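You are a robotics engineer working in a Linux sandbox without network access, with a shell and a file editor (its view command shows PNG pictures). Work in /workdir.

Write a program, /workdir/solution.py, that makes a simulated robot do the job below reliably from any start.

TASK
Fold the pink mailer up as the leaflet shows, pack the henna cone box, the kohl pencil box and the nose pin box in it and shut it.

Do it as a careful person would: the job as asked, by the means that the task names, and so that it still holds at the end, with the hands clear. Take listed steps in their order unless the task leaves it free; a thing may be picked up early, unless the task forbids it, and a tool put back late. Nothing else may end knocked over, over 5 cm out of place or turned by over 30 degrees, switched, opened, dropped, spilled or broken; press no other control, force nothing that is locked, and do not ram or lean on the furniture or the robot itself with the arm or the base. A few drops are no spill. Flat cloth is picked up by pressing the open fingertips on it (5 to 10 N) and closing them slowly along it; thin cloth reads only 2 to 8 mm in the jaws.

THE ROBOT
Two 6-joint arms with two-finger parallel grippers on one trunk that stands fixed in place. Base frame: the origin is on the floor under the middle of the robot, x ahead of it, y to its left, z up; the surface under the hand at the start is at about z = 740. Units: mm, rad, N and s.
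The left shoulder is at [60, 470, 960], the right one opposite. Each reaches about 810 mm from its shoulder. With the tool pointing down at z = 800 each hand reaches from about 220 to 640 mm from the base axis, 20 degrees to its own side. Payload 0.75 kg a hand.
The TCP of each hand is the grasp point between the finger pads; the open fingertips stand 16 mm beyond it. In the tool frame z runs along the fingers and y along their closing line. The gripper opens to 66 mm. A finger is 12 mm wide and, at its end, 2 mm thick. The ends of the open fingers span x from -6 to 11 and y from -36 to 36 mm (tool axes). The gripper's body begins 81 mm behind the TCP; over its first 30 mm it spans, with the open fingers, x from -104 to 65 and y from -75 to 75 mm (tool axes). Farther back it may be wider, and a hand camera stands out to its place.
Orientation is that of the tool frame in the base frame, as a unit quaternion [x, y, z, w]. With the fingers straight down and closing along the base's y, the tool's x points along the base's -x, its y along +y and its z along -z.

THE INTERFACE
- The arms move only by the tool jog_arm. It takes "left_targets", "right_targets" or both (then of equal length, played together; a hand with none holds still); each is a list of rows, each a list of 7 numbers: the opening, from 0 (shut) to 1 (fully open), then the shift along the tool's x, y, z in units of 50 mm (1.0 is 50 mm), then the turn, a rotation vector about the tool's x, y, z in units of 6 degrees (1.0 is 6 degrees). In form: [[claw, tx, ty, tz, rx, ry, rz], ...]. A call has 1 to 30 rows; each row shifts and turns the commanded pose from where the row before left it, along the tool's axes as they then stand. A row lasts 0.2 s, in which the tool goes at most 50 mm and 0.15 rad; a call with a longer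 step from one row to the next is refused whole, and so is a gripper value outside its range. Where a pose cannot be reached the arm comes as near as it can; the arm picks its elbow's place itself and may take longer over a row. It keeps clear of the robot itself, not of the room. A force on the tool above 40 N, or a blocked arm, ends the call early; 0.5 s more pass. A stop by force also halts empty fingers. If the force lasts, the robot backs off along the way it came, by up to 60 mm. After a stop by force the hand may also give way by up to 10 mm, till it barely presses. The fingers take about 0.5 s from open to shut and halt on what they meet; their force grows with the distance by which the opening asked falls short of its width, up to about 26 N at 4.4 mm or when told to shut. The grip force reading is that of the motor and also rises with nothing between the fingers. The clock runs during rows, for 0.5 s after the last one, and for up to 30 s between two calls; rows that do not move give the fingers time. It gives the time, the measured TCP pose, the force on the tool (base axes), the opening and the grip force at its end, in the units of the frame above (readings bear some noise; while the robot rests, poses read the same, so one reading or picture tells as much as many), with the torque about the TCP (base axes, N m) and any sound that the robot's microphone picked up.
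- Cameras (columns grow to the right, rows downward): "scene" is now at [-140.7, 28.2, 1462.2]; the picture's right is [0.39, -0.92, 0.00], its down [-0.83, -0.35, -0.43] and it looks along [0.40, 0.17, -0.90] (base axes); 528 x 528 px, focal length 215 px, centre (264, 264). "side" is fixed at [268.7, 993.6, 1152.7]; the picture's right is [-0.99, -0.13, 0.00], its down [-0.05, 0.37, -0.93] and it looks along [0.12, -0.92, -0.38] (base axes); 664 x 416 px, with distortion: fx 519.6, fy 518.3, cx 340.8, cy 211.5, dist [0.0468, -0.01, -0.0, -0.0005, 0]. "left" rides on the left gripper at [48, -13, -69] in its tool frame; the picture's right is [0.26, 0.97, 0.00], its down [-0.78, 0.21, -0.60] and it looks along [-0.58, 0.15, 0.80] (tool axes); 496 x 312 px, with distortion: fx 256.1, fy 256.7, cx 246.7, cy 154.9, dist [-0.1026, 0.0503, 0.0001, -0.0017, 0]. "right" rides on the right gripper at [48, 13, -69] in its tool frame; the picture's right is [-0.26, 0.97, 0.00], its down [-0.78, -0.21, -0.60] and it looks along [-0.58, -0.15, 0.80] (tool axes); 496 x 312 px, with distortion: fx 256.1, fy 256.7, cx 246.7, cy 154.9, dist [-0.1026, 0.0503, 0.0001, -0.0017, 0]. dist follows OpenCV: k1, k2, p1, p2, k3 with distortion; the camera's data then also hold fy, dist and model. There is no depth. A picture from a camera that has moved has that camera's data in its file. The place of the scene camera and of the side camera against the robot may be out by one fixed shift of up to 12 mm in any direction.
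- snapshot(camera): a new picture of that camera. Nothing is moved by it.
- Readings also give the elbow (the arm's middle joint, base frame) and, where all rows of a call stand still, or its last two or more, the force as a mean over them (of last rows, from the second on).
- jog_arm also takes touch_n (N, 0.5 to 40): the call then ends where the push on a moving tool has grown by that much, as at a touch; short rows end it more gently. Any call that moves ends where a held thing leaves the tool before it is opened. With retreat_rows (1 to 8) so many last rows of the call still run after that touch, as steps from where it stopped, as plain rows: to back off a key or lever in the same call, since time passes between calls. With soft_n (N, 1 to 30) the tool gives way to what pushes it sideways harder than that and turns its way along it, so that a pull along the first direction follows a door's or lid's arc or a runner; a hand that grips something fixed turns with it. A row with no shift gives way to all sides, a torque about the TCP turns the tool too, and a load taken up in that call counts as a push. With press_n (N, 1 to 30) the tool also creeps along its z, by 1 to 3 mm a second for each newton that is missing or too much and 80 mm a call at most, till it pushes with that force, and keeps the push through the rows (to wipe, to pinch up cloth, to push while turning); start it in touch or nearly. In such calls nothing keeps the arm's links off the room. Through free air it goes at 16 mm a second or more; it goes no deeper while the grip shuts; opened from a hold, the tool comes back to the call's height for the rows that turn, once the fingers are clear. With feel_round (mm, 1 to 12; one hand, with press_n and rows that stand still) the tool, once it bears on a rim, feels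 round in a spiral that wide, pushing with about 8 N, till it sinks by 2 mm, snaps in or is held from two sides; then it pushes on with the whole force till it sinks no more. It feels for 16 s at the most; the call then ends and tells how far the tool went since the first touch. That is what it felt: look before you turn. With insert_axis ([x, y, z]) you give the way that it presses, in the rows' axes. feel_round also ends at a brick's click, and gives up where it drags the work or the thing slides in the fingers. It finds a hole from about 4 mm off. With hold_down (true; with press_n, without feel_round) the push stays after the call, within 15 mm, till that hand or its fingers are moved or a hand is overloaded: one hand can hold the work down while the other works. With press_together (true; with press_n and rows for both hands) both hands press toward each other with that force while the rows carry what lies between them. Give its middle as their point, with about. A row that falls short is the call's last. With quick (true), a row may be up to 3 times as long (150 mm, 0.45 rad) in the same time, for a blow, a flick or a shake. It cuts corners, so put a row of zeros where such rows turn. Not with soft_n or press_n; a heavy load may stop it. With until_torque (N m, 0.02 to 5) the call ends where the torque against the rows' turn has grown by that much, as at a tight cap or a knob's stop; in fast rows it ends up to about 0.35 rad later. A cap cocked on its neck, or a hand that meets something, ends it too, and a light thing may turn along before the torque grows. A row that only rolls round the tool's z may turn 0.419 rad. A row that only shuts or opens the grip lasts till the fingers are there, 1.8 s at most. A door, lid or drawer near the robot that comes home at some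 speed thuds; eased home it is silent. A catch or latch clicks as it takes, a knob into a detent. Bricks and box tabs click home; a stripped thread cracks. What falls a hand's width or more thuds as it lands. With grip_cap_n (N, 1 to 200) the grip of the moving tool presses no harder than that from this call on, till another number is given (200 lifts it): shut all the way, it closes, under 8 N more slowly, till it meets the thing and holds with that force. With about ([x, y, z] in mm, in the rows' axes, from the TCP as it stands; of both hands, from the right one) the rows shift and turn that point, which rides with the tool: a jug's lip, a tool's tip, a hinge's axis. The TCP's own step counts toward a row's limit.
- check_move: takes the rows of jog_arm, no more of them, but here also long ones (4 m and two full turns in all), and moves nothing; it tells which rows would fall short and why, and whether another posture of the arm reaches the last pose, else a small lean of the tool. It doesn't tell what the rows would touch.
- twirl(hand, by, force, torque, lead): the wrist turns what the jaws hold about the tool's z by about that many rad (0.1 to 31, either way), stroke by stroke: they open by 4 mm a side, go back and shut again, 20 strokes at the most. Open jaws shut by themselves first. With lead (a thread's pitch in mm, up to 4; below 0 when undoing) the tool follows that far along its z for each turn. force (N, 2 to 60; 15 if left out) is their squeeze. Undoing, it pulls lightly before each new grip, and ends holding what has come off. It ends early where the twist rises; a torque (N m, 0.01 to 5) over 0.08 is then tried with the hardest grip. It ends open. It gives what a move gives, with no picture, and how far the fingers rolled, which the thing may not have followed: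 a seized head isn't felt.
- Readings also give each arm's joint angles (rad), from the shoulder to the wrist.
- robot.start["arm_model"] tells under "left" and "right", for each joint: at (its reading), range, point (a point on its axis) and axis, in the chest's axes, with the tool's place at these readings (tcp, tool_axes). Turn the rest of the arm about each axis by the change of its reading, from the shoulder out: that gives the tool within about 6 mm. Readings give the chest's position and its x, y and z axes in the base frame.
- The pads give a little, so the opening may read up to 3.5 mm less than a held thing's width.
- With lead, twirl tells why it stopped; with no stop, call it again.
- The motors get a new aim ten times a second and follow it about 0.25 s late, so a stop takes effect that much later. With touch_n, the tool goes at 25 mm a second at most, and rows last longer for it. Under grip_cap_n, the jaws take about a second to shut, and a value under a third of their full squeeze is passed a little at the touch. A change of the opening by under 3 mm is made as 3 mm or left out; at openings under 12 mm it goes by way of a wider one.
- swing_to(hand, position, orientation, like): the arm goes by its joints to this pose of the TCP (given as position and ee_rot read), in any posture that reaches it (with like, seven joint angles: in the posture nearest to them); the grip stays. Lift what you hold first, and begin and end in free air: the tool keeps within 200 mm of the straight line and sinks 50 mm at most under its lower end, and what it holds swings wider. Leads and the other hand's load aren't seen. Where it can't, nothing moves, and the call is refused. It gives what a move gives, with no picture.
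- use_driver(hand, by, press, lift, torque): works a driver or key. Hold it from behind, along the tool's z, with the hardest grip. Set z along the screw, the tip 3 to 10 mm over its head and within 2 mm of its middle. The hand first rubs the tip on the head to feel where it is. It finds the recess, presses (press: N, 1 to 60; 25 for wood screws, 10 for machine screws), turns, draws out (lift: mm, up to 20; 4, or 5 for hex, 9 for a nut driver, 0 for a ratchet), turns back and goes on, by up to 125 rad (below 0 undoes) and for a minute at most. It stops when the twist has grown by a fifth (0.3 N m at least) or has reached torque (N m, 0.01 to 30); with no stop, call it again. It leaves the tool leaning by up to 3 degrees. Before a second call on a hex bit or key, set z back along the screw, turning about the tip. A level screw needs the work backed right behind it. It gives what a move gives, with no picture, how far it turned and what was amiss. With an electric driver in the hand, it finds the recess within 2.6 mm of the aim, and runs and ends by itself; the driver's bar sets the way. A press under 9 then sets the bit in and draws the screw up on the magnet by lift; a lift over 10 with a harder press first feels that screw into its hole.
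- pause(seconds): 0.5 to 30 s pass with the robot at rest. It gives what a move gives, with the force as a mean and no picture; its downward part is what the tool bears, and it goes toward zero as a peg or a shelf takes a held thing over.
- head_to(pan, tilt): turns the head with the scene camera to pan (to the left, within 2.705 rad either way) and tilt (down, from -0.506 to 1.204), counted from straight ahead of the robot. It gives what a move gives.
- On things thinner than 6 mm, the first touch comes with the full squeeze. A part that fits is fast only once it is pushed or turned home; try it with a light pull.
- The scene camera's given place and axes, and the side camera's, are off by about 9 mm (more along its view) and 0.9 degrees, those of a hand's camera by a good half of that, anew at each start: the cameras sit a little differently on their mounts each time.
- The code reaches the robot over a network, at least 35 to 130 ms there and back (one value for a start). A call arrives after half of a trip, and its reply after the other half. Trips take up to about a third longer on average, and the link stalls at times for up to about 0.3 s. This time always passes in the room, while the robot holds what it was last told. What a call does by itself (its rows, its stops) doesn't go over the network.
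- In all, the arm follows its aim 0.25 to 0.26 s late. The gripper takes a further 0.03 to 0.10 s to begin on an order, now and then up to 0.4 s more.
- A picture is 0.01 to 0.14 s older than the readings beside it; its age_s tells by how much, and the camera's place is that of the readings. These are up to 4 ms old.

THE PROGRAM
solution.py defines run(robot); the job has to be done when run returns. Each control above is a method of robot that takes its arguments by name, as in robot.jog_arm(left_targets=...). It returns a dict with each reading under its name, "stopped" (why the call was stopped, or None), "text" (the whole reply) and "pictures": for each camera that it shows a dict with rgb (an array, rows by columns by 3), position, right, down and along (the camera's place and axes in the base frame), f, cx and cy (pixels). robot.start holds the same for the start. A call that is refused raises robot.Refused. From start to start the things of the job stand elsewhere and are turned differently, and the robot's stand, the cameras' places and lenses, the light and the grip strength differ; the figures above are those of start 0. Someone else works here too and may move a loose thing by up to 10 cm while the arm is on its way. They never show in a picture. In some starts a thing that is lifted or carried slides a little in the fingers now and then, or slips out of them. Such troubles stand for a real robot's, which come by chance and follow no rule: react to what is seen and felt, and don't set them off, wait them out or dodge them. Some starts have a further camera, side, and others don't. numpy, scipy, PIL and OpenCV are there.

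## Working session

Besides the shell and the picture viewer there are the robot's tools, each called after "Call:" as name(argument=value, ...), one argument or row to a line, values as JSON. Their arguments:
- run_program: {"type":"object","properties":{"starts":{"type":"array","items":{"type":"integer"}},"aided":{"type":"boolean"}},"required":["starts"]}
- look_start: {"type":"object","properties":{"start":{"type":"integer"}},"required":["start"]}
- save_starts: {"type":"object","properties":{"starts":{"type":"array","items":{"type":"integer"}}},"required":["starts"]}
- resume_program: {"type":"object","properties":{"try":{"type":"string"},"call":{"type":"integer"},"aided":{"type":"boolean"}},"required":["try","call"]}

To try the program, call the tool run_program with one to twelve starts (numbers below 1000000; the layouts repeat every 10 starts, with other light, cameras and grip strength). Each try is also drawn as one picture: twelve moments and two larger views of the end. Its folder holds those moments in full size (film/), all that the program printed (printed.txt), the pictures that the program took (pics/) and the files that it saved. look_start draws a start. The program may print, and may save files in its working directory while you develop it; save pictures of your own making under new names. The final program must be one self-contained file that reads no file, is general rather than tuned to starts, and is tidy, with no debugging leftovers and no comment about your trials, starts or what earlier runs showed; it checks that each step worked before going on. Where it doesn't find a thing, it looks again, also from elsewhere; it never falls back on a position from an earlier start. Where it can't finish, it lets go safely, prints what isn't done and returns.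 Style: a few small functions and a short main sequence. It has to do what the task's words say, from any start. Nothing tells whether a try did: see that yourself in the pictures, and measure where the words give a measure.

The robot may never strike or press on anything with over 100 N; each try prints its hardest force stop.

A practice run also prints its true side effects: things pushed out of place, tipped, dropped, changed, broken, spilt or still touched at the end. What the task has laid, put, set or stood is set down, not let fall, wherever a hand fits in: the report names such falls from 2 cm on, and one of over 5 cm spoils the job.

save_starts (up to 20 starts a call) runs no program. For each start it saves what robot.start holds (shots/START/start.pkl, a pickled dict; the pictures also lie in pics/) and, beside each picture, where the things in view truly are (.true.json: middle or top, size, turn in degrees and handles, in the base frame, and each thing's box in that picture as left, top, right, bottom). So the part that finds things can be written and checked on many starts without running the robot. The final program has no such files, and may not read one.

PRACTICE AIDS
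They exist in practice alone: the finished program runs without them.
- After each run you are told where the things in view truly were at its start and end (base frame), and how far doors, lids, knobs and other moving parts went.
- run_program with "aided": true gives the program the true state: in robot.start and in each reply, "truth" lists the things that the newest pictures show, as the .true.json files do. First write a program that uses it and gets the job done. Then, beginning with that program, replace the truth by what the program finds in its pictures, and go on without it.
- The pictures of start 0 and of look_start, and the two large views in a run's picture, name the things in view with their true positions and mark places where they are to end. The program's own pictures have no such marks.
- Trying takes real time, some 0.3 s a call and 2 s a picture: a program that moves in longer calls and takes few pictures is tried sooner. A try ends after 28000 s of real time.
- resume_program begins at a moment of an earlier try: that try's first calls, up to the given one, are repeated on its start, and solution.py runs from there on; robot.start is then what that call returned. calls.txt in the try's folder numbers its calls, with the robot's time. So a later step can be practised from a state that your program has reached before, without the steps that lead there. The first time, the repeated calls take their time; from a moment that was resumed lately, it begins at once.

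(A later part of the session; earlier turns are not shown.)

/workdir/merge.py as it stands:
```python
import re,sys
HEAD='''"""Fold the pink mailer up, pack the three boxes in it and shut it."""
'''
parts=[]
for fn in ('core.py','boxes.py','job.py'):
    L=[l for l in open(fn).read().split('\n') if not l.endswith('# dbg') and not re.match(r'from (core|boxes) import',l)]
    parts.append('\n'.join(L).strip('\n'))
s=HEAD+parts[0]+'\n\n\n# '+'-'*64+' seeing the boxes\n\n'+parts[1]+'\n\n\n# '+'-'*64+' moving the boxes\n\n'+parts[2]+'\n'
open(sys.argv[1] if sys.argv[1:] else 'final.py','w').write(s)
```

Call:
resume_program(
  try="094_start80",
  call=942,
  aided=true,
)

```text
start 80: the program ran to its end; ended at 2364 s after 418 calls; force stops 0; side effects: none; picture: runs/103_start80/film.png
truly, at the start (base frame, mm): pink mailer middle [354.0, 168.0, 741.0], turned -71.0 degrees; henna cone box middle [319.0, 473.0, 749.0], turned 151.0 degrees; pink mailer inside top [357.0, 169.0, 743.0], turned -71.0 degrees; kohl pencil box middle [429.0, -138.0, 748.0], turned -61.0 degrees; nose pin box middle [543.0, -104.0, 749.0], turned -55.0 degrees; pink mailer left back ear middle [397.0, 309.0, 741.0], turned to 0.0 degrees (shut 90.0, open 0.0); pink mailer left wall top middle [301.0, 324.0, 741.0], turned to 0.0 degrees (shut 90.0, open 0.0); pink mailer left outer wall middle [312.0, 291.0, 741.0], turned to -0.0 degrees (shut 90.0, open 0.0); pink mailer left inner wall middle [290.0, 357.0, 741.0], turned to 0.0 degrees (shut 90.0, open 0.0); pink mailer left lid wing middle [484.0, 328.0, 741.0], turned to 0.0 degrees (shut 90.0, open 0.0); pink mailer back wall middle [437.0, 196.0, 741.0], turned to -0.0 degrees (shut 90.0, open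 0.0); pink mailer left front ear middle [233.0, 254.0, 741.0], turned to -0.0 degrees (shut 90.0, open 0.0); pink mailer lid middle [519.0, 224.0, 741.0], turned to -0.0 degrees (shut 90.0, open 0.0); pink mailer right front ear middle [310.0, 27.0, 741.0], turned to -0.0 degrees (shut 90.0, open 0.0); pink mailer right inner wall middle [417.0, -21.0, 741.0], turned to 0.0 degrees (shut 90.0, open 0.0); pink mailer right wall top middle [406.0, 12.0, 741.0], turned to 0.0 degrees (shut 90.0, open 0.0)
truly, at the end (base frame, mm): pink mailer middle [362.0, 22.0, 741.0], turned -90.0 degrees; henna cone box middle [363.0, 26.0, 752.0], turned -91.0 degrees; pink mailer inside top [366.0, 22.0, 743.0], turned -90.0 degrees; kohl pencil box middle [363.0, 21.0, 769.0], turned 91.0 degrees; nose pin box middle [362.0, 18.0, 786.0], turned 91.0 degrees; pink mailer left wall top middle [362.0, 117.0, 805.0], turned to 90.4 degrees (shut 90.0, open 0.0); scrap tray middle [373.0, -320.0, 751.0], turned -90.0 degrees; pink mailer right wall top middle [362.0, -74.0, 804.0], turned to 93.5 degrees (shut 90.0, open 0.0); pink mailer left outer wall middle [362.0, 120.0, 773.0], turned to 89.6 degrees (shut 90.0, open 0.0); pink mailer left front ear middle [330.0, 117.0, 772.0], turned to 89.5 degrees (shut 90.0, open 0.0); pink mailer left lid wing middle [363.0, 109.0, 779.0], turned to 89.6 degrees (shut 90.0, open 0.0); pink mailer left inner wall middle [362.0, 113.0, 773.0], turned to 89.0 degrees (shut 90.0, open 0.0); pink mailer right outer wall middle [362.0, -77.0, 773.0], turned to 89.6 degrees (shut 90.0, open 0.0); pink mailer right front ear middle [331.0, -74.0, 772.0], turned to 89.5 degrees (shut 90.0, open 0.0); pink mailer left back ear middle [393.0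, 117.0, 771.0], turned to 89.5 degrees (shut 90.0, open 0.0); pink mailer right lid wing middle [363.0, -65.0, 779.0], turned to 91.5 degrees (shut 90.0, open 0.0)
truly, parts that move: pink mailer left back ear turns from 90 (shut) to 0 (open) degrees: 0 at the start, 0 to 156.4 on the way, 89.5 at the end; pink mailer left wall top turns from 90 (shut) to 0 (open) degrees: 0 at the start, -3.9 to 93.2 on the way, 90.4 at the end; pink mailer left outer wall turns from 90 (shut) to 0 (open) degrees: -0 at the start, -0 to 92.5 on the way, 89.6 at the end; pink mailer left inner wall turns from 90 (shut) to 0 (open) degrees: 0 at the start, 0 to 138.9 on the way, 89 at the end; pink mailer left lid wing turns from 90 (shut) to 0 (open) degrees: 0 at the start, 0 to 155.4 on the way, 89.6 at the end; pink mailer back wall turns from 90 (shut) to 0 (open) degrees: -0 at the start, -0 to 91.2 on the way, 91.1 at the end; pink mailer left front ear turns from 90 (shut) to 0 (open) degrees: -0 at the start, -21.6 to 144.2 on the way, 89.5 at the end; pink mailer lid turns from 90 (shut) to 0 (open) degrees: -0 at the start, -97.8 to 91.3 on the way, 91.3 at the end
done
```

```bash
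cd /workdir && python merge.py solution.py && cmp solution.py sol_104.py; grep -E "^(SHIFT|lies|grip|home|SECOND|STOP|The )" runs/103_start80/log.txt | cut -c1-160
```

```text
SHIFT henna cone box 45
lies henna cone box 12623 0.9 -30.2
SHIFT henna cone box -25
lies henna cone box 12908 1.0 -26.8
SHIFT henna cone box 0
lies henna cone box 13682 1.0 -0.6
grip 39.3 [-0.2  0.  -1. ]
SHIFT henna cone box 0
SHIFT kohl pencil box -30
lies kohl pencil box 9985 1.0 -28.7
SHIFT kohl pencil box 30
lies kohl pencil box 8873 1.0 -31.3
SHIFT kohl pencil box 0
lies kohl pencil box 10757 1.0 -1.3
grip 27.2 [ 0.  0. -1.]
SHIFT kohl pencil box 0
SHIFT nose pin box 22
lies nose pin box 9830 1.0 -21.6
SHIFT nose pin box 0
lies nose pin box 11151 1.0 -3.9
grip 44.1 [ 0.  0. -1.]
SHIFT nose pin box 0
The left hand lets go to try again: test
STOP b.py", line 430, in achieve     step(rig, arm)     ~~~~^^^^^^^^^^   File "/workdir/job.py", line 921, in tuck_flap     press_lid(rig, arm)     ~~~~~~~~~^^^
SECOND PRESS
home -10.915048699188787 [ 0.8 -1.5 19.1]
```

```bash
cd /workdir; awk 'length>120' solution.py; grep -n -i "dbg\|truth\|peek\|traceback\|open(" solution.py; grep -n "^import\|^from" solution.py; python -c "import solution"
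```

```text
2:import contextlib
3:import itertools
4:import re
6:import cv2
7:import numpy as np
8:from scipy.ndimage import map_coordinates
9:from scipy.optimize import least_squares
10:from scipy.spatial.transform import Rotation
```

Call:
run_program(
  starts=[103,111,112,113,114,115,116,117,118,119,120,121],
  aided=false,
)

```text
start 103: the program ran to its end; ended at 2036 s after 1167 calls; force stops 0; side effects: none; picture: runs/104_start103/film.png
truly, at the start (base frame, mm): pink mailer middle [340.0, -124.0, 741.0], turned -73.0 degrees; henna cone box middle [592.0, 347.0, 749.0], turned 103.0 degrees; pink mailer inside top [344.0, -123.0, 743.0], turned -73.0 degrees; kohl pencil box middle [602.0, -350.0, 748.0], turned -88.0 degrees; nose pin box middle [503.0, -296.0, 749.0], turned 0.0 degrees; pink mailer left wall top middle [290.0, 33.0, 741.0], turned to 0.0 degrees (shut 90.0, open 0.0); pink mailer left inner wall middle [280.0, 66.0, 741.0], turned to 0.0 degrees (shut 90.0, open 0.0); pink mailer left outer wall middle [301.0, 0.0, 741.0], turned to -0.0 degrees (shut 90.0, open 0.0); pink mailer left front ear middle [221.0, -36.0, 741.0], turned to -0.0 degrees (shut 90.0, open 0.0); pink mailer left back ear middle [386.0, 16.0, 741.0], turned to 0.0 degrees (shut 90.0, open 0.0); pink mailer right front ear middle [293.0, -264.0, 741.0], turned to -0.0 degrees (shut 90.0, open 0.0); pink mailer right outer wall middle [379.0, -248.0, 741.0], turned to -0.0 degrees (shut 90.0, open 0.0); pink mailer right wall top middle [389.0, -281.0, 741.0], turned to 0.0 degrees (shut 90.0, open 0.0); pink mailer right inner wall middle [400.0, -314.0, 741.0], turned to 0.0 degrees (shut 90.0, open 0.0); pink mailer front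 wall middle [256.0, -150.0, 741.0], turned to 0.0 degrees (shut 90.0, open 0.0); pink mailer right back ear middle [459.0, -212.0, 741.0], turned to 0.0 degrees (shut 90.0, open 0.0)
truly, at the end (base frame, mm): pink mailer middle [338.0, 18.0, 741.0], turned -90.0 degrees; henna cone box middle [338.0, 20.0, 752.0], turned -91.0 degrees; pink mailer inside top [342.0, 18.0, 743.0], turned -90.0 degrees; kohl pencil box middle [337.0, 13.0, 769.0], turned -89.0 degrees; nose pin box middle [335.0, 15.0, 786.0], turned 91.0 degrees; pink mailer left wall top middle [337.0, 113.0, 804.0], turned to 90.9 degrees (shut 90.0, open 0.0); pink mailer right wall top middle [338.0, -77.0, 804.0], turned to 93.0 degrees (shut 90.0, open 0.0); pink mailer left outer wall middle [337.0, 116.0, 773.0], turned to 89.6 degrees (shut 90.0, open 0.0); pink mailer left lid wing middle [338.0, 105.0, 779.0], turned to 90.6 degrees (shut 90.0, open 0.0); pink mailer left front ear middle [305.0, 113.0, 772.0], turned to 89.5 degrees (shut 90.0, open 0.0); pink mailer left inner wall middle [337.0, 109.0, 773.0], turned to 88.4 degrees (shut 90.0, open 0.0); pink mailer right outer wall middle [339.0, -81.0, 773.0], turned to 89.6 degrees (shut 90.0, open 0.0); pink mailer left back ear middle [368.0, 113.0, 771.0], turned to 89.5 degrees (shut 90.0, open 0.0); pink mailer right lid wing middle [339.0, -69.0, 779.0], turned to 90.1 degrees (shut 90.0, open 0.0); pink mailer right front ear middle [307.0, -78.0, 772.0], turned to 89.5 degrees (shut 90.0, open 0.0); pink mailer right inner wall middle [338.0, -74.0, 773.0], turned to 86.3 degrees (shut 90.0, open 0.0)
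truly, parts that move: pink mailer left wall top turns from 90 (shut) to 0 (open) degrees: 0 at the start, -3.9 to 94 on the way, 90.9 at the end; pink mailer left inner wall turns from 90 (shut) to 0 (open) degrees: 0 at the start, 0 to 135.2 on the way, 88.4 at the end; pink mailer left outer wall turns from 90 (shut) to 0 (open) degrees: -0 at the start, -0 to 93.9 on the way, 89.6 at the end; pink mailer left front ear turns from 90 (shut) to 0 (open) degrees: -0 at the start, -15.9 to 144 on the way, 89.5 at the end; pink mailer left back ear turns from 90 (shut) to 0 (open) degrees: 0 at the start, 0 to 159.6 on the way, 89.5 at the end; pink mailer right front ear turns from 90 (shut) to 0 (open) degrees: -0 at the start, -15.9 to 144.7 on the way, 89.5 at the end; pink mailer right outer wall turns from 90 (shut) to 0 (open) degrees: -0 at the start, -0 to 90.5 on the way, 89.6 at the end; pink mailer right wall top turns from 90 (shut) to 0 (open) degrees: 0 at the start, -4.5 to 95 on the way, 93 at the end
The mailer is folded, packed and shut.

start 111: the program ran to its end; ended at 2355 s after 1287 calls; force stops 0; side effects: none; picture: runs/104_start111/film.png
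truly, at the start (base frame, mm): pink mailer middle [310.0, 72.0, 741.0], turned -54.0 degrees; henna cone box middle [597.0, 389.0, 749.0], turned 56.0 degrees; pink mailer inside top [313.0, 75.0, 743.0], turned -54.0 degrees; kohl pencil box middle [447.0, -253.0, 748.0], turned 32.0 degrees; nose pin box middle [592.0, -83.0, 749.0], turned -147.0 degrees; pink mailer right front ear middle [310.0, -76.0, 741.0], turned to -0.0 degrees (shut 90.0, open 0.0); pink mailer left lid wing middle [385.0, 265.0, 741.0], turned to 0.0 degrees (shut 90.0, open 0.0); pink mailer right wall top middle [407.0, -61.0, 741.0], turned to 0.0 degrees (shut 90.0, open 0.0); pink mailer right inner wall middle [427.0, -88.0, 741.0], turned to 0.0 degrees (shut 90.0, open 0.0); pink mailer right outer wall middle [386.0, -32.0, 741.0], turned to -0.0 degrees (shut 90.0, open 0.0); pink mailer tuck flap middle [517.0, 224.0, 741.0], turned to -0.0 degrees (shut 90.0, open 0.0); pink mailer lid middle [450.0, 176.0, 741.0], turned to -0.0 degrees (shut 90.0, open 0.0); pink mailer left back ear middle [309.0, 220.0, 741.0], turned to 0.0 degrees (shut 90.0, open 0.0); pink mailer front wall middle [239.0, 21.0, 741.0], turned to 0.0 degrees (shut 90.0, open 0.0); pink mailer back wall middle [381.0, 125.0, 741.0], turned to -0.0 degrees (shut 90.0, open 0.0); pink mailer right back ear middle [450.0, 27.0, 741.0], turned to 0.0 degrees (shut 90.0, open 0.0)
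truly, at the end (base frame, mm): pink mailer middle [380.0, 21.0, 741.0], turned -90.0 degrees; henna cone box middle [377.0, 19.0, 752.0], turned 88.0 degrees; pink mailer inside top [384.0, 21.0, 743.0], turned -90.0 degrees; kohl pencil box middle [374.0, 17.0, 769.0], turned 90.0 degrees; nose pin box middle [375.0, 20.0, 786.0], turned -89.0 degrees; pink mailer left wall top middle [380.0, 116.0, 804.0], turned to 90.9 degrees (shut 90.0, open 0.0); pink mailer right wall top middle [379.0, -74.0, 804.0], turned to 92.8 degrees (shut 90.0, open 0.0); pink mailer left front ear middle [348.0, 117.0, 772.0], turned to 89.5 degrees (shut 90.0, open 0.0); pink mailer left outer wall middle [380.0, 120.0, 773.0], turned to 89.6 degrees (shut 90.0, open 0.0); pink mailer right front ear middle [347.0, -74.0, 772.0], turned to 89.5 degrees (shut 90.0, open 0.0); pink mailer right outer wall middle [379.0, -77.0, 773.0], turned to 89.6 degrees (shut 90.0, open 0.0); pink mailer left lid wing middle [381.0, 109.0, 779.0], turned to 89.0 degrees (shut 90.0, open 0.0); pink mailer left inner wall middle [380.0, 113.0, 773.0], turned to 88.5 degrees (shut 90.0, open 0.0); pink mailer right lid wing middle [380.0, -65.0, 779.0], turned to 91.7 degrees (shut 90.0, open 0.0); pink mailer right inner wall middle [379.0, -70.0, 773.0], turned to 86.5 degrees (shut 90.0, open 0.0); pink mailer left back ear middle [411.0, 116.0, 771.0], turned to 89.5 degrees (shut 90.0, open 0.0)
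truly, parts that move: pink mailer right front ear turns from 90 (shut) to 0 (open) degrees: -0 at the start, -14.9 to 144.7 on the way, 89.5 at the end; pink mailer left lid wing turns from 90 (shut) to 0 (open) degrees: 0 at the start, 0 to 155.9 on the way, 89 at the end; pink mailer right wall top turns from 90 (shut) to 0 (open) degrees: 0 at the start, -1.4 to 94.9 on the way, 92.8 at the end; pink mailer right inner wall turns from 90 (shut) to 0 (open) degrees: 0 at the start, 0 to 139.4 on the way, 86.5 at the end; pink mailer right outer wall turns from 90 (shut) to 0 (open) degrees: -0 at the start, -0 to 90.5 on the way, 89.6 at the end; pink mailer tuck flap turns from 90 (shut) to 0 (open) degrees: -0 at the start, -0 to 113.3 on the way, 88.4 at the end; pink mailer lid turns from 90 (shut) to 0 (open) degrees: -0 at the start, -96.3 to 91.2 on the way, 91.2 at the end; pink mailer left back ear turns from 90 (shut) to 0 (open) degrees: 0 at the start, 0 to 157.6 on the way, 89.5 at the end
The left hand lets go to try again: what was held left the fingers
The mailer is folded, packed and shut.

start 112: the program ran to its end; ended at 2101 s after 1242 calls; force stops 0; side effects: none; picture: runs/104_start112/film.png
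truly, at the start (base frame, mm): pink mailer middle [353.0, 43.0, 741.0], turned -121.0 degrees; henna cone box middle [608.0, 469.0, 749.0], turned -180.0 degrees; pink mailer inside top [356.0, 41.0, 743.0], turned -121.0 degrees; kohl pencil box middle [442.0, -181.0, 751.0], turned 23.0 degrees; nose pin box middle [611.0, -107.0, 751.0], turned -59.0 degrees; pink mailer right outer wall middle [287.0, -69.0, 741.0], turned to -0.0 degrees (shut 90.0, open 0.0); pink mailer right wall top middle [269.0, -99.0, 741.0], turned to -0.0 degrees (shut 90.0, open 0.0); pink mailer right inner wall middle [252.0, -128.0, 741.0], turned to -0.0 degrees (shut 90.0, open 0.0); pink mailer right front ear middle [217.0, -16.0, 741.0], turned to -0.0 degrees (shut 90.0, open 0.0); pink mailer right back ear middle [366.0, -104.0, 741.0], turned to -0.0 degrees (shut 90.0, open 0.0); pink mailer front wall middle [277.0, 88.0, 741.0], turned to 0.0 degrees (shut 90.0, open 0.0); pink mailer back wall middle [429.0, -2.0, 741.0], turned to -0.0 degrees (shut 90.0, open 0.0); pink mailer right lid wing middle [447.0, -141.0, 741.0], turned to -0.0 degrees (shut 90.0, open 0.0); pink mailer left front ear middle [339.0, 190.0, 741.0], turned to -0.0 degrees (shut 90.0, open 0.0); pink mailer lid middle [503.0, -46.0, 741.0], turned to -0.0 degrees (shut 90.0, open 0.0); pink mailer left outer wall middle [419.0, 155.0, 741.0], turned to -0.0 degrees (shut 90.0, open 0.0)
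truly, at the end (base frame, mm): pink mailer middle [363.0, 18.0, 741.0], turned -90.0 degrees; henna cone box middle [361.0, 18.0, 752.0], turned -91.0 degrees; pink mailer inside top [367.0, 18.0, 743.0], turned -90.0 degrees; kohl pencil box middle [363.0, 15.0, 769.0], turned 91.0 degrees; nose pin box middle [360.0, 16.0, 786.0], turned -90.0 degrees; pink mailer left wall top middle [362.0, 113.0, 804.0], turned to 91.3 degrees (shut 90.0, open 0.0); pink mailer right wall top middle [363.0, -77.0, 804.0], turned to 93.6 degrees (shut 90.0, open 0.0); scrap tray middle [423.0, -320.0, 751.0], turned -90.0 degrees; pink mailer left outer wall middle [362.0, 116.0, 773.0], turned to 89.6 degrees (shut 90.0, open 0.0); pink mailer right outer wall middle [363.0, -81.0, 773.0], turned to 89.6 degrees (shut 90.0, open 0.0); pink mailer left front ear middle [331.0, 113.0, 772.0], turned to 89.5 degrees (shut 90.0, open 0.0); pink mailer left lid wing middle [363.0, 105.0, 779.0], turned to 89.6 degrees (shut 90.0, open 0.0); pink mailer right front ear middle [331.0, -77.0, 772.0], turned to 89.5 degrees (shut 90.0, open 0.0); pink mailer left inner wall middle [362.0, 109.0, 773.0], turned to 88.1 degrees (shut 90.0, open 0.0); pink mailer right lid wing middle [363.0, -69.0, 779.0], turned to 91.3 degrees (shut 90.0, open 0.0); pink mailer right inner wall middle [363.0, -73.0, 773.0], turned to 85.7 degrees (shut 90.0, open 0.0)
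truly, parts that move: pink mailer right outer wall turns from 90 (shut) to 0 (open) degrees: -0 at the start, -0 to 90.5 on the way, 89.6 at the end; pink mailer right wall top turns from 90 (shut) to 0 (open) degrees: -0 at the start, -3.7 to 95 on the way, 93.6 at the end; pink mailer right inner wall turns from 90 (shut) to 0 (open) degrees: -0 at the start, -0 to 140.7 on the way, 85.7 at the end; pink mailer right front ear turns from 90 (shut) to 0 (open) degrees: -0 at the start, -14.8 to 141.4 on the way, 89.5 at the end; pink mailer right back ear turns from 90 (shut) to 0 (open) degrees: -0 at the start, -0 to 155.6 on the way, 89.5 at the end; pink mailer front wall turns from 90 (shut) to 0 (open) degrees: 0 at the start, 0 to 142 on the way, 89.2 at the end; pink mailer back wall turns from 90 (shut) to 0 (open) degrees: -0 at the start, -0 to 91.2 on the way, 91.2 at the end; pink mailer right lid wing turns from 90 (shut) to 0 (open) degrees: -0 at the start, -0 to 157.4 on the way, 91.3 at the end
The mailer is folded, packed and shut.

start 113: the program ran to its end; ended at 1873 s after 1088 calls; force stops 0; side effects: none; picture: runs/104_start113/film.png
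truly, at the start (base frame, mm): pink mailer middle [340.0, -124.0, 741.0], turned -73.0 degrees; henna cone box middle [592.0, 347.0, 749.0], turned 103.0 degrees; pink mailer inside top [344.0, -123.0, 743.0], turned -73.0 degrees; kohl pencil box middle [602.0, -350.0, 748.0], turned -88.0 degrees; nose pin box middle [503.0, -296.0, 749.0], turned 0.0 degrees; pink mailer left back ear middle [386.0, 16.0, 741.0], turned to 0.0 degrees (shut 90.0, open 0.0); pink mailer left wall top middle [290.0, 33.0, 741.0], turned to 0.0 degrees (shut 90.0, open 0.0); pink mailer left outer wall middle [301.0, 0.0, 741.0], turned to -0.0 degrees (shut 90.0, open 0.0); pink mailer left inner wall middle [280.0, 66.0, 741.0], turned to 0.0 degrees (shut 90.0, open 0.0); pink mailer left lid wing middle [473.0, 34.0, 741.0], turned to 0.0 degrees (shut 90.0, open 0.0); pink mailer right wall top middle [389.0, -281.0, 741.0], turned to 0.0 degrees (shut 90.0, open 0.0); pink mailer right inner wall middle [400.0, -314.0, 741.0], turned to 0.0 degrees (shut 90.0, open 0.0); pink mailer right outer wall middle [379.0, -248.0, 741.0], turned to -0.0 degrees (shut 90.0, open 0.0); pink mailer left front ear middle [221.0, -36.0, 741.0], turned to -0.0 degrees (shut 90.0, open 0.0); pink mailer right back ear middle [459.0, -212.0, 741.0], turned to 0.0 degrees (shut 90.0, open 0.0); pink mailer back wall middle [424.0, -98.0, 741.0], turned to -0.0 degrees (shut 90.0, open 0.0)
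truly, at the end (base frame, mm): pink mailer middle [362.0, 19.0, 741.0], turned -90.0 degrees; henna cone box middle [362.0, 19.0, 752.0], turned -92.0 degrees; pink mailer inside top [366.0, 19.0, 743.0], turned -90.0 degrees; kohl pencil box middle [362.0, 15.0, 769.0], turned 90.0 degrees; nose pin box middle [360.0, 16.0, 786.0], turned -92.0 degrees; pink mailer left wall top middle [362.0, 114.0, 804.0], turned to 91.5 degrees (shut 90.0, open 0.0); pink mailer right wall top middle [362.0, -77.0, 804.0], turned to 91.4 degrees (shut 90.0, open 0.0); pink mailer left outer wall middle [362.0, 117.0, 773.0], turned to 89.6 degrees (shut 90.0, open 0.0); pink mailer left front ear middle [330.0, 114.0, 772.0], turned to 89.5 degrees (shut 90.0, open 0.0); pink mailer left lid wing middle [363.0, 106.0, 779.0], turned to 89.9 degrees (shut 90.0, open 0.0); pink mailer right outer wall middle [362.0, -80.0, 773.0], turned to 89.6 degrees (shut 90.0, open 0.0); pink mailer right front ear middle [330.0, -77.0, 772.0], turned to 89.5 degrees (shut 90.0, open 0.0); pink mailer left inner wall middle [362.0, 110.0, 773.0], turned to 87.9 degrees (shut 90.0, open 0.0); pink mailer right lid wing middle [363.0, -69.0, 779.0], turned to 89.5 degrees (shut 90.0, open 0.0); pink mailer right inner wall middle [362.0, -73.0, 773.0], turned to 87.9 degrees (shut 90.0, open 0.0); pink mailer left back ear middle [393.0, 114.0, 771.0], turned to 89.5 degrees (shut 90.0, open 0.0)
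truly, parts that move: pink mailer left back ear turns from 90 (shut) to 0 (open) degrees: 0 at the start, 0 to 158.2 on the way, 89.5 at the end; pink mailer left wall top turns from 90 (shut) to 0 (open) degrees: 0 at the start, -2 to 94.6 on the way, 91.5 at the end; pink mailer left outer wall turns from 90 (shut) to 0 (open) degrees: -0 at the start, -0 to 91.9 on the way, 89.6 at the end; pink mailer left inner wall turns from 90 (shut) to 0 (open) degrees: 0 at the start, 0 to 135.5 on the way, 87.9 at the end; pink mailer left lid wing turns from 90 (shut) to 0 (open) degrees: 0 at the start, 0 to 155.8 on the way, 89.9 at the end; pink mailer right wall top turns from 90 (shut) to 0 (open) degrees: 0 at the start, -3.4 to 94.5 on the way, 91.4 at the end; pink mailer right inner wall turns from 90 (shut) to 0 (open) degrees: 0 at the start, 0 to 138 on the way, 87.9 at the end; pink mailer right outer wall turns from 90 (shut) to 0 (open) degrees: -0 at the start, -0 to 90.5 on the way, 89.6 at the end
The mailer is folded, packed and shut.

start 114: the program ran to its end; ended at 1924 s after 1116 calls; force stops 0; side effects: none; picture: runs/104_start114/film.png
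truly, at the start (base frame, mm): pink mailer middle [342.0, 54.0, 741.0], turned -75.0 degrees; henna cone box middle [564.0, 334.0, 749.0], turned -67.0 degrees; pink mailer inside top [345.0, 55.0, 743.0], turned -75.0 degrees; kohl pencil box middle [605.0, -302.0, 748.0], turned -153.0 degrees; nose pin box middle [474.0, -277.0, 749.0], turned -56.0 degrees; pink mailer back wall middle [427.0, 76.0, 741.0], turned to -0.0 degrees (shut 90.0, open 0.0); pink mailer left outer wall middle [309.0, 180.0, 741.0], turned to -0.0 degrees (shut 90.0, open 0.0); pink mailer left back ear middle [395.0, 192.0, 741.0], turned to 0.0 degrees (shut 90.0, open 0.0); pink mailer right inner wall middle [392.0, -138.0, 741.0], turned to 0.0 degrees (shut 90.0, open 0.0); pink mailer right wall top middle [383.0, -105.0, 741.0], turned to 0.0 degrees (shut 90.0, open 0.0); pink mailer right front ear middle [288.0, -84.0, 741.0], turned to -0.0 degrees (shut 90.0, open 0.0); pink mailer front wall middle [257.0, 32.0, 741.0], turned to 0.0 degrees (shut 90.0, open 0.0); pink mailer left wall top middle [300.0, 214.0, 741.0], turned to 0.0 degrees (shut 90.0, open 0.0); pink mailer right outer wall middle [374.0, -72.0, 741.0], turned to -0.0 degrees (shut 90.0, open 0.0); pink mailer left front ear middle [227.0, 149.0, 741.0], turned to -0.0 degrees (shut 90.0, open 0.0); pink mailer left inner wall middle [291.0, 247.0, 741.0], turned to 0.0 degrees (shut 90.0, open 0.0)
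truly, at the end (base frame, mm): pink mailer middle [376.0, 19.0, 742.0], turned -90.0 degrees; henna cone box middle [378.0, 12.0, 752.0], turned -90.0 degrees; pink mailer inside top [380.0, 19.0, 743.0], turned -90.0 degrees; kohl pencil box middle [373.0, 17.0, 769.0], turned -90.0 degrees; nose pin box middle [374.0, 14.0, 786.0], turned -89.0 degrees; pink mailer left wall top middle [376.0, 114.0, 804.0], turned to 90.7 degrees (shut 90.0, open 0.0); pink mailer right wall top middle [376.0, -77.0, 804.0], turned to 94.9 degrees (shut 90.0, open 0.0); pink mailer left outer wall middle [376.0, 117.0, 773.0], turned to 89.6 degrees (shut 90.0, open 0.0); pink mailer left front ear middle [345.0, 114.0, 772.0], turned to 89.5 degrees (shut 90.0, open 0.0); pink mailer left lid wing middle [377.0, 106.0, 779.0], turned to 89.9 degrees (shut 90.0, open 0.0); pink mailer right front ear middle [344.0, -76.0, 772.0], turned to 89.5 degrees (shut 90.0, open 0.0); pink mailer right outer wall middle [376.0, -80.0, 773.0], turned to 89.6 degrees (shut 90.0, open 0.0); pink mailer left inner wall middle [376.0, 110.0, 773.0], turned to 88.6 degrees (shut 90.0, open 0.0); pink mailer right lid wing middle [377.0, -68.0, 779.0], turned to 90.0 degrees (shut 90.0, open 0.0); pink mailer right inner wall middle [376.0, -73.0, 773.0], turned to 85.5 degrees (shut 90.0, open 0.0); pink mailer left back ear middle [407.0, 114.0, 771.0], turned to 89.5 degrees (shut 90.0, open 0.0)
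truly, parts that move: pink mailer back wall turns from 90 (shut) to 0 (open) degrees: -0 at the start, -0 to 91.2 on the way, 91.1 at the end; pink mailer left outer wall turns from 90 (shut) to 0 (open) degrees: -0 at the start, -0 to 94.6 on the way, 89.6 at the end; pink mailer left back ear turns from 90 (shut) to 0 (open) degrees: 0 at the start, 0 to 158.1 on the way, 89.5 at the end; pink mailer right inner wall turns from 90 (shut) to 0 (open) degrees: 0 at the start, 0 to 140.1 on the way, 85.5 at the end; pink mailer right wall top turns from 90 (shut) to 0 (open) degrees: 0 at the start, -3.1 to 95 on the way, 94.9 at the end; pink mailer right front ear turns from 90 (shut) to 0 (open) degrees: -0 at the start, -14.9 to 146.7 on the way, 89.5 at the end; pink mailer front wall turns from 90 (shut) to 0 (open) degrees: 0 at the start, 0 to 142.1 on the way, 89.2 at the end; pink mailer left wall top turns from 90 (shut) to 0 (open) degrees: 0 at the start, -3.3 to 94.3 on the way, 90.7 at the end
The mailer is folded, packed and shut.

start 115: the program ran to its end; ended at 756 s after 492 calls; force stops 0; side effects: none; picture: runs/104_start115/film.png
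truly, at the start (base frame, mm): pink mailer middle [317.0, 130.0, 741.0], turned -60.0 degrees; henna cone box middle [349.0, 485.0, 749.0], turned 52.0 degrees; pink mailer inside top [321.0, 132.0, 743.0], turned -60.0 degrees; kohl pencil box middle [323.0, -151.0, 748.0], turned 146.0 degrees; nose pin box middle [515.0, -154.0, 749.0], turned -10.0 degrees; pink mailer right front ear middle [302.0, -18.0, 741.0], turned to -0.0 degrees (shut 90.0, open 0.0); pink mailer left lid wing middle [414.0, 312.0, 741.0], turned to 0.0 degrees (shut 90.0, open 0.0); pink mailer left back ear middle [333.0, 277.0, 741.0], turned to 0.0 degrees (shut 90.0, open 0.0); pink mailer right outer wall middle [382.0, 17.0, 741.0], turned to -0.0 degrees (shut 90.0, open 0.0); pink mailer right wall top middle [399.0, -13.0, 741.0], turned to 0.0 degrees (shut 90.0, open 0.0); pink mailer front wall middle [241.0, 86.0, 741.0], turned to 0.0 degrees (shut 90.0, open 0.0); pink mailer right inner wall middle [416.0, -43.0, 741.0], turned to 0.0 degrees (shut 90.0, open 0.0); pink mailer left outer wall middle [252.0, 242.0, 741.0], turned to -0.0 degrees (shut 90.0, open 0.0); pink mailer lid middle [468.0, 216.0, 741.0], turned to -0.0 degrees (shut 90.0, open 0.0); pink mailer left wall top middle [235.0, 273.0, 741.0], turned to 0.0 degrees (shut 90.0, open 0.0); pink mailer back wall middle [394.0, 174.0, 741.0], turned to -0.0 degrees (shut 90.0, open 0.0)
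truly, at the end (base frame, mm): pink mailer middle [363.0, 15.0, 742.0], turned -91.0 degrees; henna cone box middle [349.0, 485.0, 749.0], turned 52.0 degrees; pink mailer inside top [367.0, 15.0, 743.0], turned -91.0 degrees; kohl pencil box middle [267.0, -327.0, 748.0], turned 89.0 degrees; nose pin box middle [527.0, -267.0, 749.0], turned -5.0 degrees; pink mailer left back ear middle [451.0, 108.0, 767.0], turned to 91.0 degrees (shut 90.0, open 0.0); pink mailer back wall middle [451.0, 13.0, 742.0], turned to -0.0 degrees (shut 90.0, open 0.0); pink mailer left front ear middle [326.0, 114.0, 776.0], turned to 82.5 degrees (shut 90.0, open 0.0); pink mailer right back ear middle [448.0, -106.0, 747.0], turned to 13.1 degrees (shut 90.0, open 0.0); pink mailer right lid wing middle [536.0, -98.0, 742.0], turned to 0.1 degrees (shut 90.0, open 0.0); pink mailer left outer wall middle [365.0, 145.0, 742.0], turned to 0.0 degrees (shut 90.0, open 0.0); pink mailer front wall middle [300.0, 16.0, 772.0], turned to 77.1 degrees (shut 90.0, open 0.0); pink mailer lid middle [538.0, 12.0, 742.0], turned to 0.0 degrees (shut 90.0, open 0.0); pink mailer left lid wing middle [540.0, 122.0, 742.0], turned to 0.1 degrees (shut 90.0, open 0.0); pink mailer left wall top middle [366.0, 180.0, 742.0], turned to 0.1 degrees (shut 90.0, open 0.0); pink mailer right outer wall middle [361.0, -115.0, 742.0], turned to 0.0 degrees (shut 90.0, open 0.0)
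truly, parts that move: pink mailer right front ear turns from 90 (shut) to 0 (open) degrees: -0 at the start, -16.3 to 143.1 on the way, 82.6 at the end; pink mailer left lid wing turns from 90 (shut) to 0 (open) degrees: 0 at the start, 0 to 0.1 on the way, 0.1 at the end; pink mailer left back ear turns from 90 (shut) to 0 (open) degrees: 0 at the start, 0 to 157.5 on the way, 91 at the end; pink mailer right outer wall turns from 90 (shut) to 0 (open) degrees: -0 at the start, -0 to -0 on the way, 0 at the end; pink mailer right wall top turns from 90 (shut) to 0 (open) degrees: 0 at the start, 0 to 0.2 on the way, 0.1 at the end; pink mailer front wall turns from 90 (shut) to 0 (open) degrees: 0 at the start, 0 to 142.4 on the way, 77.1 at the end; pink mailer right inner wall turns from 90 (shut) to 0 (open) degrees: 0 at the start, 0 to 0 on the way, -0 at the end; pink mailer left outer wall turns from 90 (shut) to 0 (open) degrees: -0 at the start, -0 to -0 on the way, 0 at the end
Stopped: a panel could not be lifted. Not done: folding the front wall and the ears, folding the back and side walls, folding the wings, packing the boxes, shutting the lid.

start 116: the program ran to its end; ended at 2257 s after 1275 calls; force stops 0; side effects: none; picture: runs/104_start116/film.png
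truly, at the start (base frame, mm): pink mailer middle [330.0, 43.0, 741.0], turned -94.0 degrees; henna cone box middle [613.0, 385.0, 749.0], turned -178.0 degrees; pink mailer inside top [334.0, 42.0, 743.0], turned -94.0 degrees; kohl pencil box middle [559.0, -178.0, 748.0], turned -93.0 degrees; nose pin box middle [668.0, -114.0, 749.0], turned 90.0 degrees; pink mailer left wall top middle [341.0, 207.0, 741.0], turned to 0.0 degrees (shut 90.0, open 0.0); pink mailer left outer wall middle [339.0, 172.0, 741.0], turned to -0.0 degrees (shut 90.0, open 0.0); pink mailer left inner wall middle [343.0, 241.0, 741.0], turned to 0.0 degrees (shut 90.0, open 0.0); pink mailer left back ear middle [424.0, 157.0, 741.0], turned to 0.0 degrees (shut 90.0, open 0.0); pink mailer left front ear middle [251.0, 168.0, 741.0], turned to -0.0 degrees (shut 90.0, open 0.0); pink mailer right outer wall middle [322.0, -87.0, 741.0], turned to -0.0 degrees (shut 90.0, open 0.0); pink mailer right wall top middle [320.0, -122.0, 741.0], turned to 0.0 degrees (shut 90.0, open 0.0); pink mailer right inner wall middle [317.0, -156.0, 741.0], turned to 0.0 degrees (shut 90.0, open 0.0); pink mailer left lid wing middle [512.0, 141.0, 741.0], turned to 0.0 degrees (shut 90.0, open 0.0); pink mailer right back ear middle [409.0, -83.0, 741.0], turned to 0.0 degrees (shut 90.0, open 0.0); pink mailer back wall middle [418.0, 37.0, 741.0], turned to -0.0 degrees (shut 90.0, open 0.0)
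truly, at the end (base frame, mm): pink mailer middle [365.0, 22.0, 741.0], turned -90.0 degrees; henna cone box middle [362.0, 22.0, 752.0], turned 90.0 degrees; pink mailer inside top [369.0, 22.0, 743.0], turned -90.0 degrees; kohl pencil box middle [364.0, 21.0, 769.0], turned -90.0 degrees; nose pin box middle [363.0, 19.0, 786.0], turned 91.0 degrees; pink mailer left wall top middle [364.0, 117.0, 804.0], turned to 91.3 degrees (shut 90.0, open 0.0); pink mailer right wall top middle [365.0, -73.0, 804.0], turned to 92.8 degrees (shut 90.0, open 0.0); scrap tray middle [423.0, -320.0, 751.0], turned -90.0 degrees; pink mailer left outer wall middle [364.0, 120.0, 773.0], turned to 89.6 degrees (shut 90.0, open 0.0); pink mailer left front ear middle [332.0, 117.0, 772.0], turned to 89.5 degrees (shut 90.0, open 0.0); pink mailer left lid wing middle [365.0, 109.0, 779.0], turned to 89.0 degrees (shut 90.0, open 0.0); pink mailer left inner wall middle [364.0, 113.0, 773.0], turned to 88.0 degrees (shut 90.0, open 0.0); pink mailer right outer wall middle [365.0, -77.0, 773.0], turned to 89.6 degrees (shut 90.0, open 0.0); pink mailer right front ear middle [333.0, -73.0, 772.0], turned to 89.5 degrees (shut 90.0, open 0.0); pink mailer left back ear middle [395.0, 117.0, 771.0], turned to 89.5 degrees (shut 90.0, open 0.0); pink mailer right lid wing middle [366.0, -66.0, 779.0], turned to 89.1 degrees (shut 90.0, open 0.0)
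truly, parts that move: pink mailer left wall top turns from 90 (shut) to 0 (open) degrees: 0 at the start, -3.6 to 94.5 on the way, 91.3 at the end; pink mailer left outer wall turns from 90 (shut) to 0 (open) degrees: -0 at the start, -0 to 91.7 on the way, 89.6 at the end; pink mailer left inner wall turns from 90 (shut) to 0 (open) degrees: 0 at the start, 0 to 135.5 on the way, 88 at the end; pink mailer left back ear turns from 90 (shut) to 0 (open) degrees: 0 at the start, 0 to 157.6 on the way, 89.5 at the end; pink mailer left front ear turns from 90 (shut) to 0 (open) degrees: -0 at the start, -11.5 to 142.9 on the way, 89.5 at the end; pink mailer right outer wall turns from 90 (shut) to 0 (open) degrees: -0 at the start, -0 to 90.5 on the way, 89.6 at the end; pink mailer right wall top turns from 90 (shut) to 0 (open) degrees: 0 at the start, -3.5 to 95 on the way, 92.8 at the end; pink mailer right inner wall turns from 90 (shut) to 0 (open) degrees: 0 at the start, 0 to 138.1 on the way, 86.5 at the end
The mailer is folded, packed and shut.

start 117: the program ran to its end; ended at 2019 s after 1214 calls; force stops 0; side effects: none; picture: runs/104_start117/film.png
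truly, at the start (base frame, mm): pink mailer middle [291.0, 118.0, 741.0], turned -97.0 degrees; henna cone box middle [363.0, 471.0, 749.0], turned -127.0 degrees; pink mailer inside top [295.0, 117.0, 743.0], turned -97.0 degrees; kohl pencil box middle [346.0, -159.0, 748.0], turned -115.0 degrees; nose pin box middle [580.0, -182.0, 749.0], turned -66.0 degrees; pink mailer left wall top middle [311.0, 281.0, 741.0], turned to 0.0 degrees (shut 90.0, open 0.0); pink mailer right inner wall middle [267.0, -80.0, 741.0], turned to 0.0 degrees (shut 90.0, open 0.0); pink mailer left inner wall middle [315.0, 315.0, 741.0], turned to 0.0 degrees (shut 90.0, open 0.0); pink mailer right back ear middle [363.0, -12.0, 741.0], turned to 0.0 degrees (shut 90.0, open 0.0); pink mailer left outer wall middle [307.0, 247.0, 741.0], turned to -0.0 degrees (shut 90.0, open 0.0); pink mailer left back ear middle [392.0, 226.0, 741.0], turned to 0.0 degrees (shut 90.0, open 0.0); pink mailer right wall top middle [271.0, -46.0, 741.0], turned to 0.0 degrees (shut 90.0, open 0.0); pink mailer right outer wall middle [275.0, -11.0, 741.0], turned to -0.0 degrees (shut 90.0, open 0.0); pink mailer right lid wing middle [451.0, -13.0, 741.0], turned to 0.0 degrees (shut 90.0, open 0.0); pink mailer left lid wing middle [478.0, 206.0, 741.0], turned to 0.0 degrees (shut 90.0, open 0.0); pink mailer left front ear middle [220.0, 247.0, 741.0], turned to -0.0 degrees (shut 90.0, open 0.0)
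truly, at the end (base frame, mm): pink mailer middle [371.0, 17.0, 741.0], turned -91.0 degrees; henna cone box middle [370.0, 17.0, 752.0], turned -91.0 degrees; pink mailer inside top [375.0, 17.0, 743.0], turned -91.0 degrees; kohl pencil box middle [368.0, 18.0, 769.0], turned -90.0 degrees; nose pin box middle [368.0, 14.0, 786.0], turned -90.0 degrees; pink mailer left wall top middle [372.0, 112.0, 804.0], turned to 91.3 degrees (shut 90.0, open 0.0); scrap tray middle [373.0, -320.0, 751.0], turned -90.0 degrees; pink mailer right wall top middle [370.0, -78.0, 805.0], turned to 90.2 degrees (shut 90.0, open 0.0); pink mailer left outer wall middle [372.0, 115.0, 773.0], turned to 89.6 degrees (shut 90.0, open 0.0); pink mailer left front ear middle [340.0, 112.0, 772.0], turned to 89.5 degrees (shut 90.0, open 0.0); pink mailer right outer wall middle [370.0, -82.0, 773.0], turned to 89.6 degrees (shut 90.0, open 0.0); pink mailer left lid wing middle [373.0, 104.0, 779.0], turned to 90.0 degrees (shut 90.0, open 0.0); pink mailer right front ear middle [338.0, -78.0, 772.0], turned to 89.5 degrees (shut 90.0, open 0.0); pink mailer left inner wall middle [372.0, 108.0, 773.0], turned to 88.1 degrees (shut 90.0, open 0.0); pink mailer right lid wing middle [371.0, -70.0, 779.0], turned to 90.8 degrees (shut 90.0, open 0.0); pink mailer right inner wall middle [370.0, -75.0, 774.0], turned to 89.2 degrees (shut 90.0, open 0.0)
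truly, parts that move: pink mailer left wall top turns from 90 (shut) to 0 (open) degrees: 0 at the start, 0 to 94.4 on the way, 91.3 at the end; pink mailer right inner wall turns from 90 (shut) to 0 (open) degrees: 0 at the start, 0 to 138.1 on the way, 89.2 at the end; pink mailer left inner wall turns from 90 (shut) to 0 (open) degrees: 0 at the start, 0 to 135.7 on the way, 88.1 at the end; pink mailer right back ear turns from 90 (shut) to 0 (open) degrees: 0 at the start, 0 to 155.9 on the way, 89.5 at the end; pink mailer left outer wall turns from 90 (shut) to 0 (open) degrees: -0 at the start, -0 to 93.3 on the way, 89.6 at the end; pink mailer left back ear turns from 90 (shut) to 0 (open) degrees: 0 at the start, 0 to 155.7 on the way, 89.5 at the end; pink mailer right wall top turns from 90 (shut) to 0 (open) degrees: 0 at the start, -3.7 to 93.3 on the way, 90.2 at the end; pink mailer right outer wall turns from 90 (shut) to 0 (open) degrees: -0 at the start, -0 to 90.5 on the way, 89.6 at the end
The mailer is folded, packed and shut.

start 118: the program ran to its end; ended at 1917 s after 1143 calls; force stops 0; side effects: none; picture: runs/104_start118/film.png
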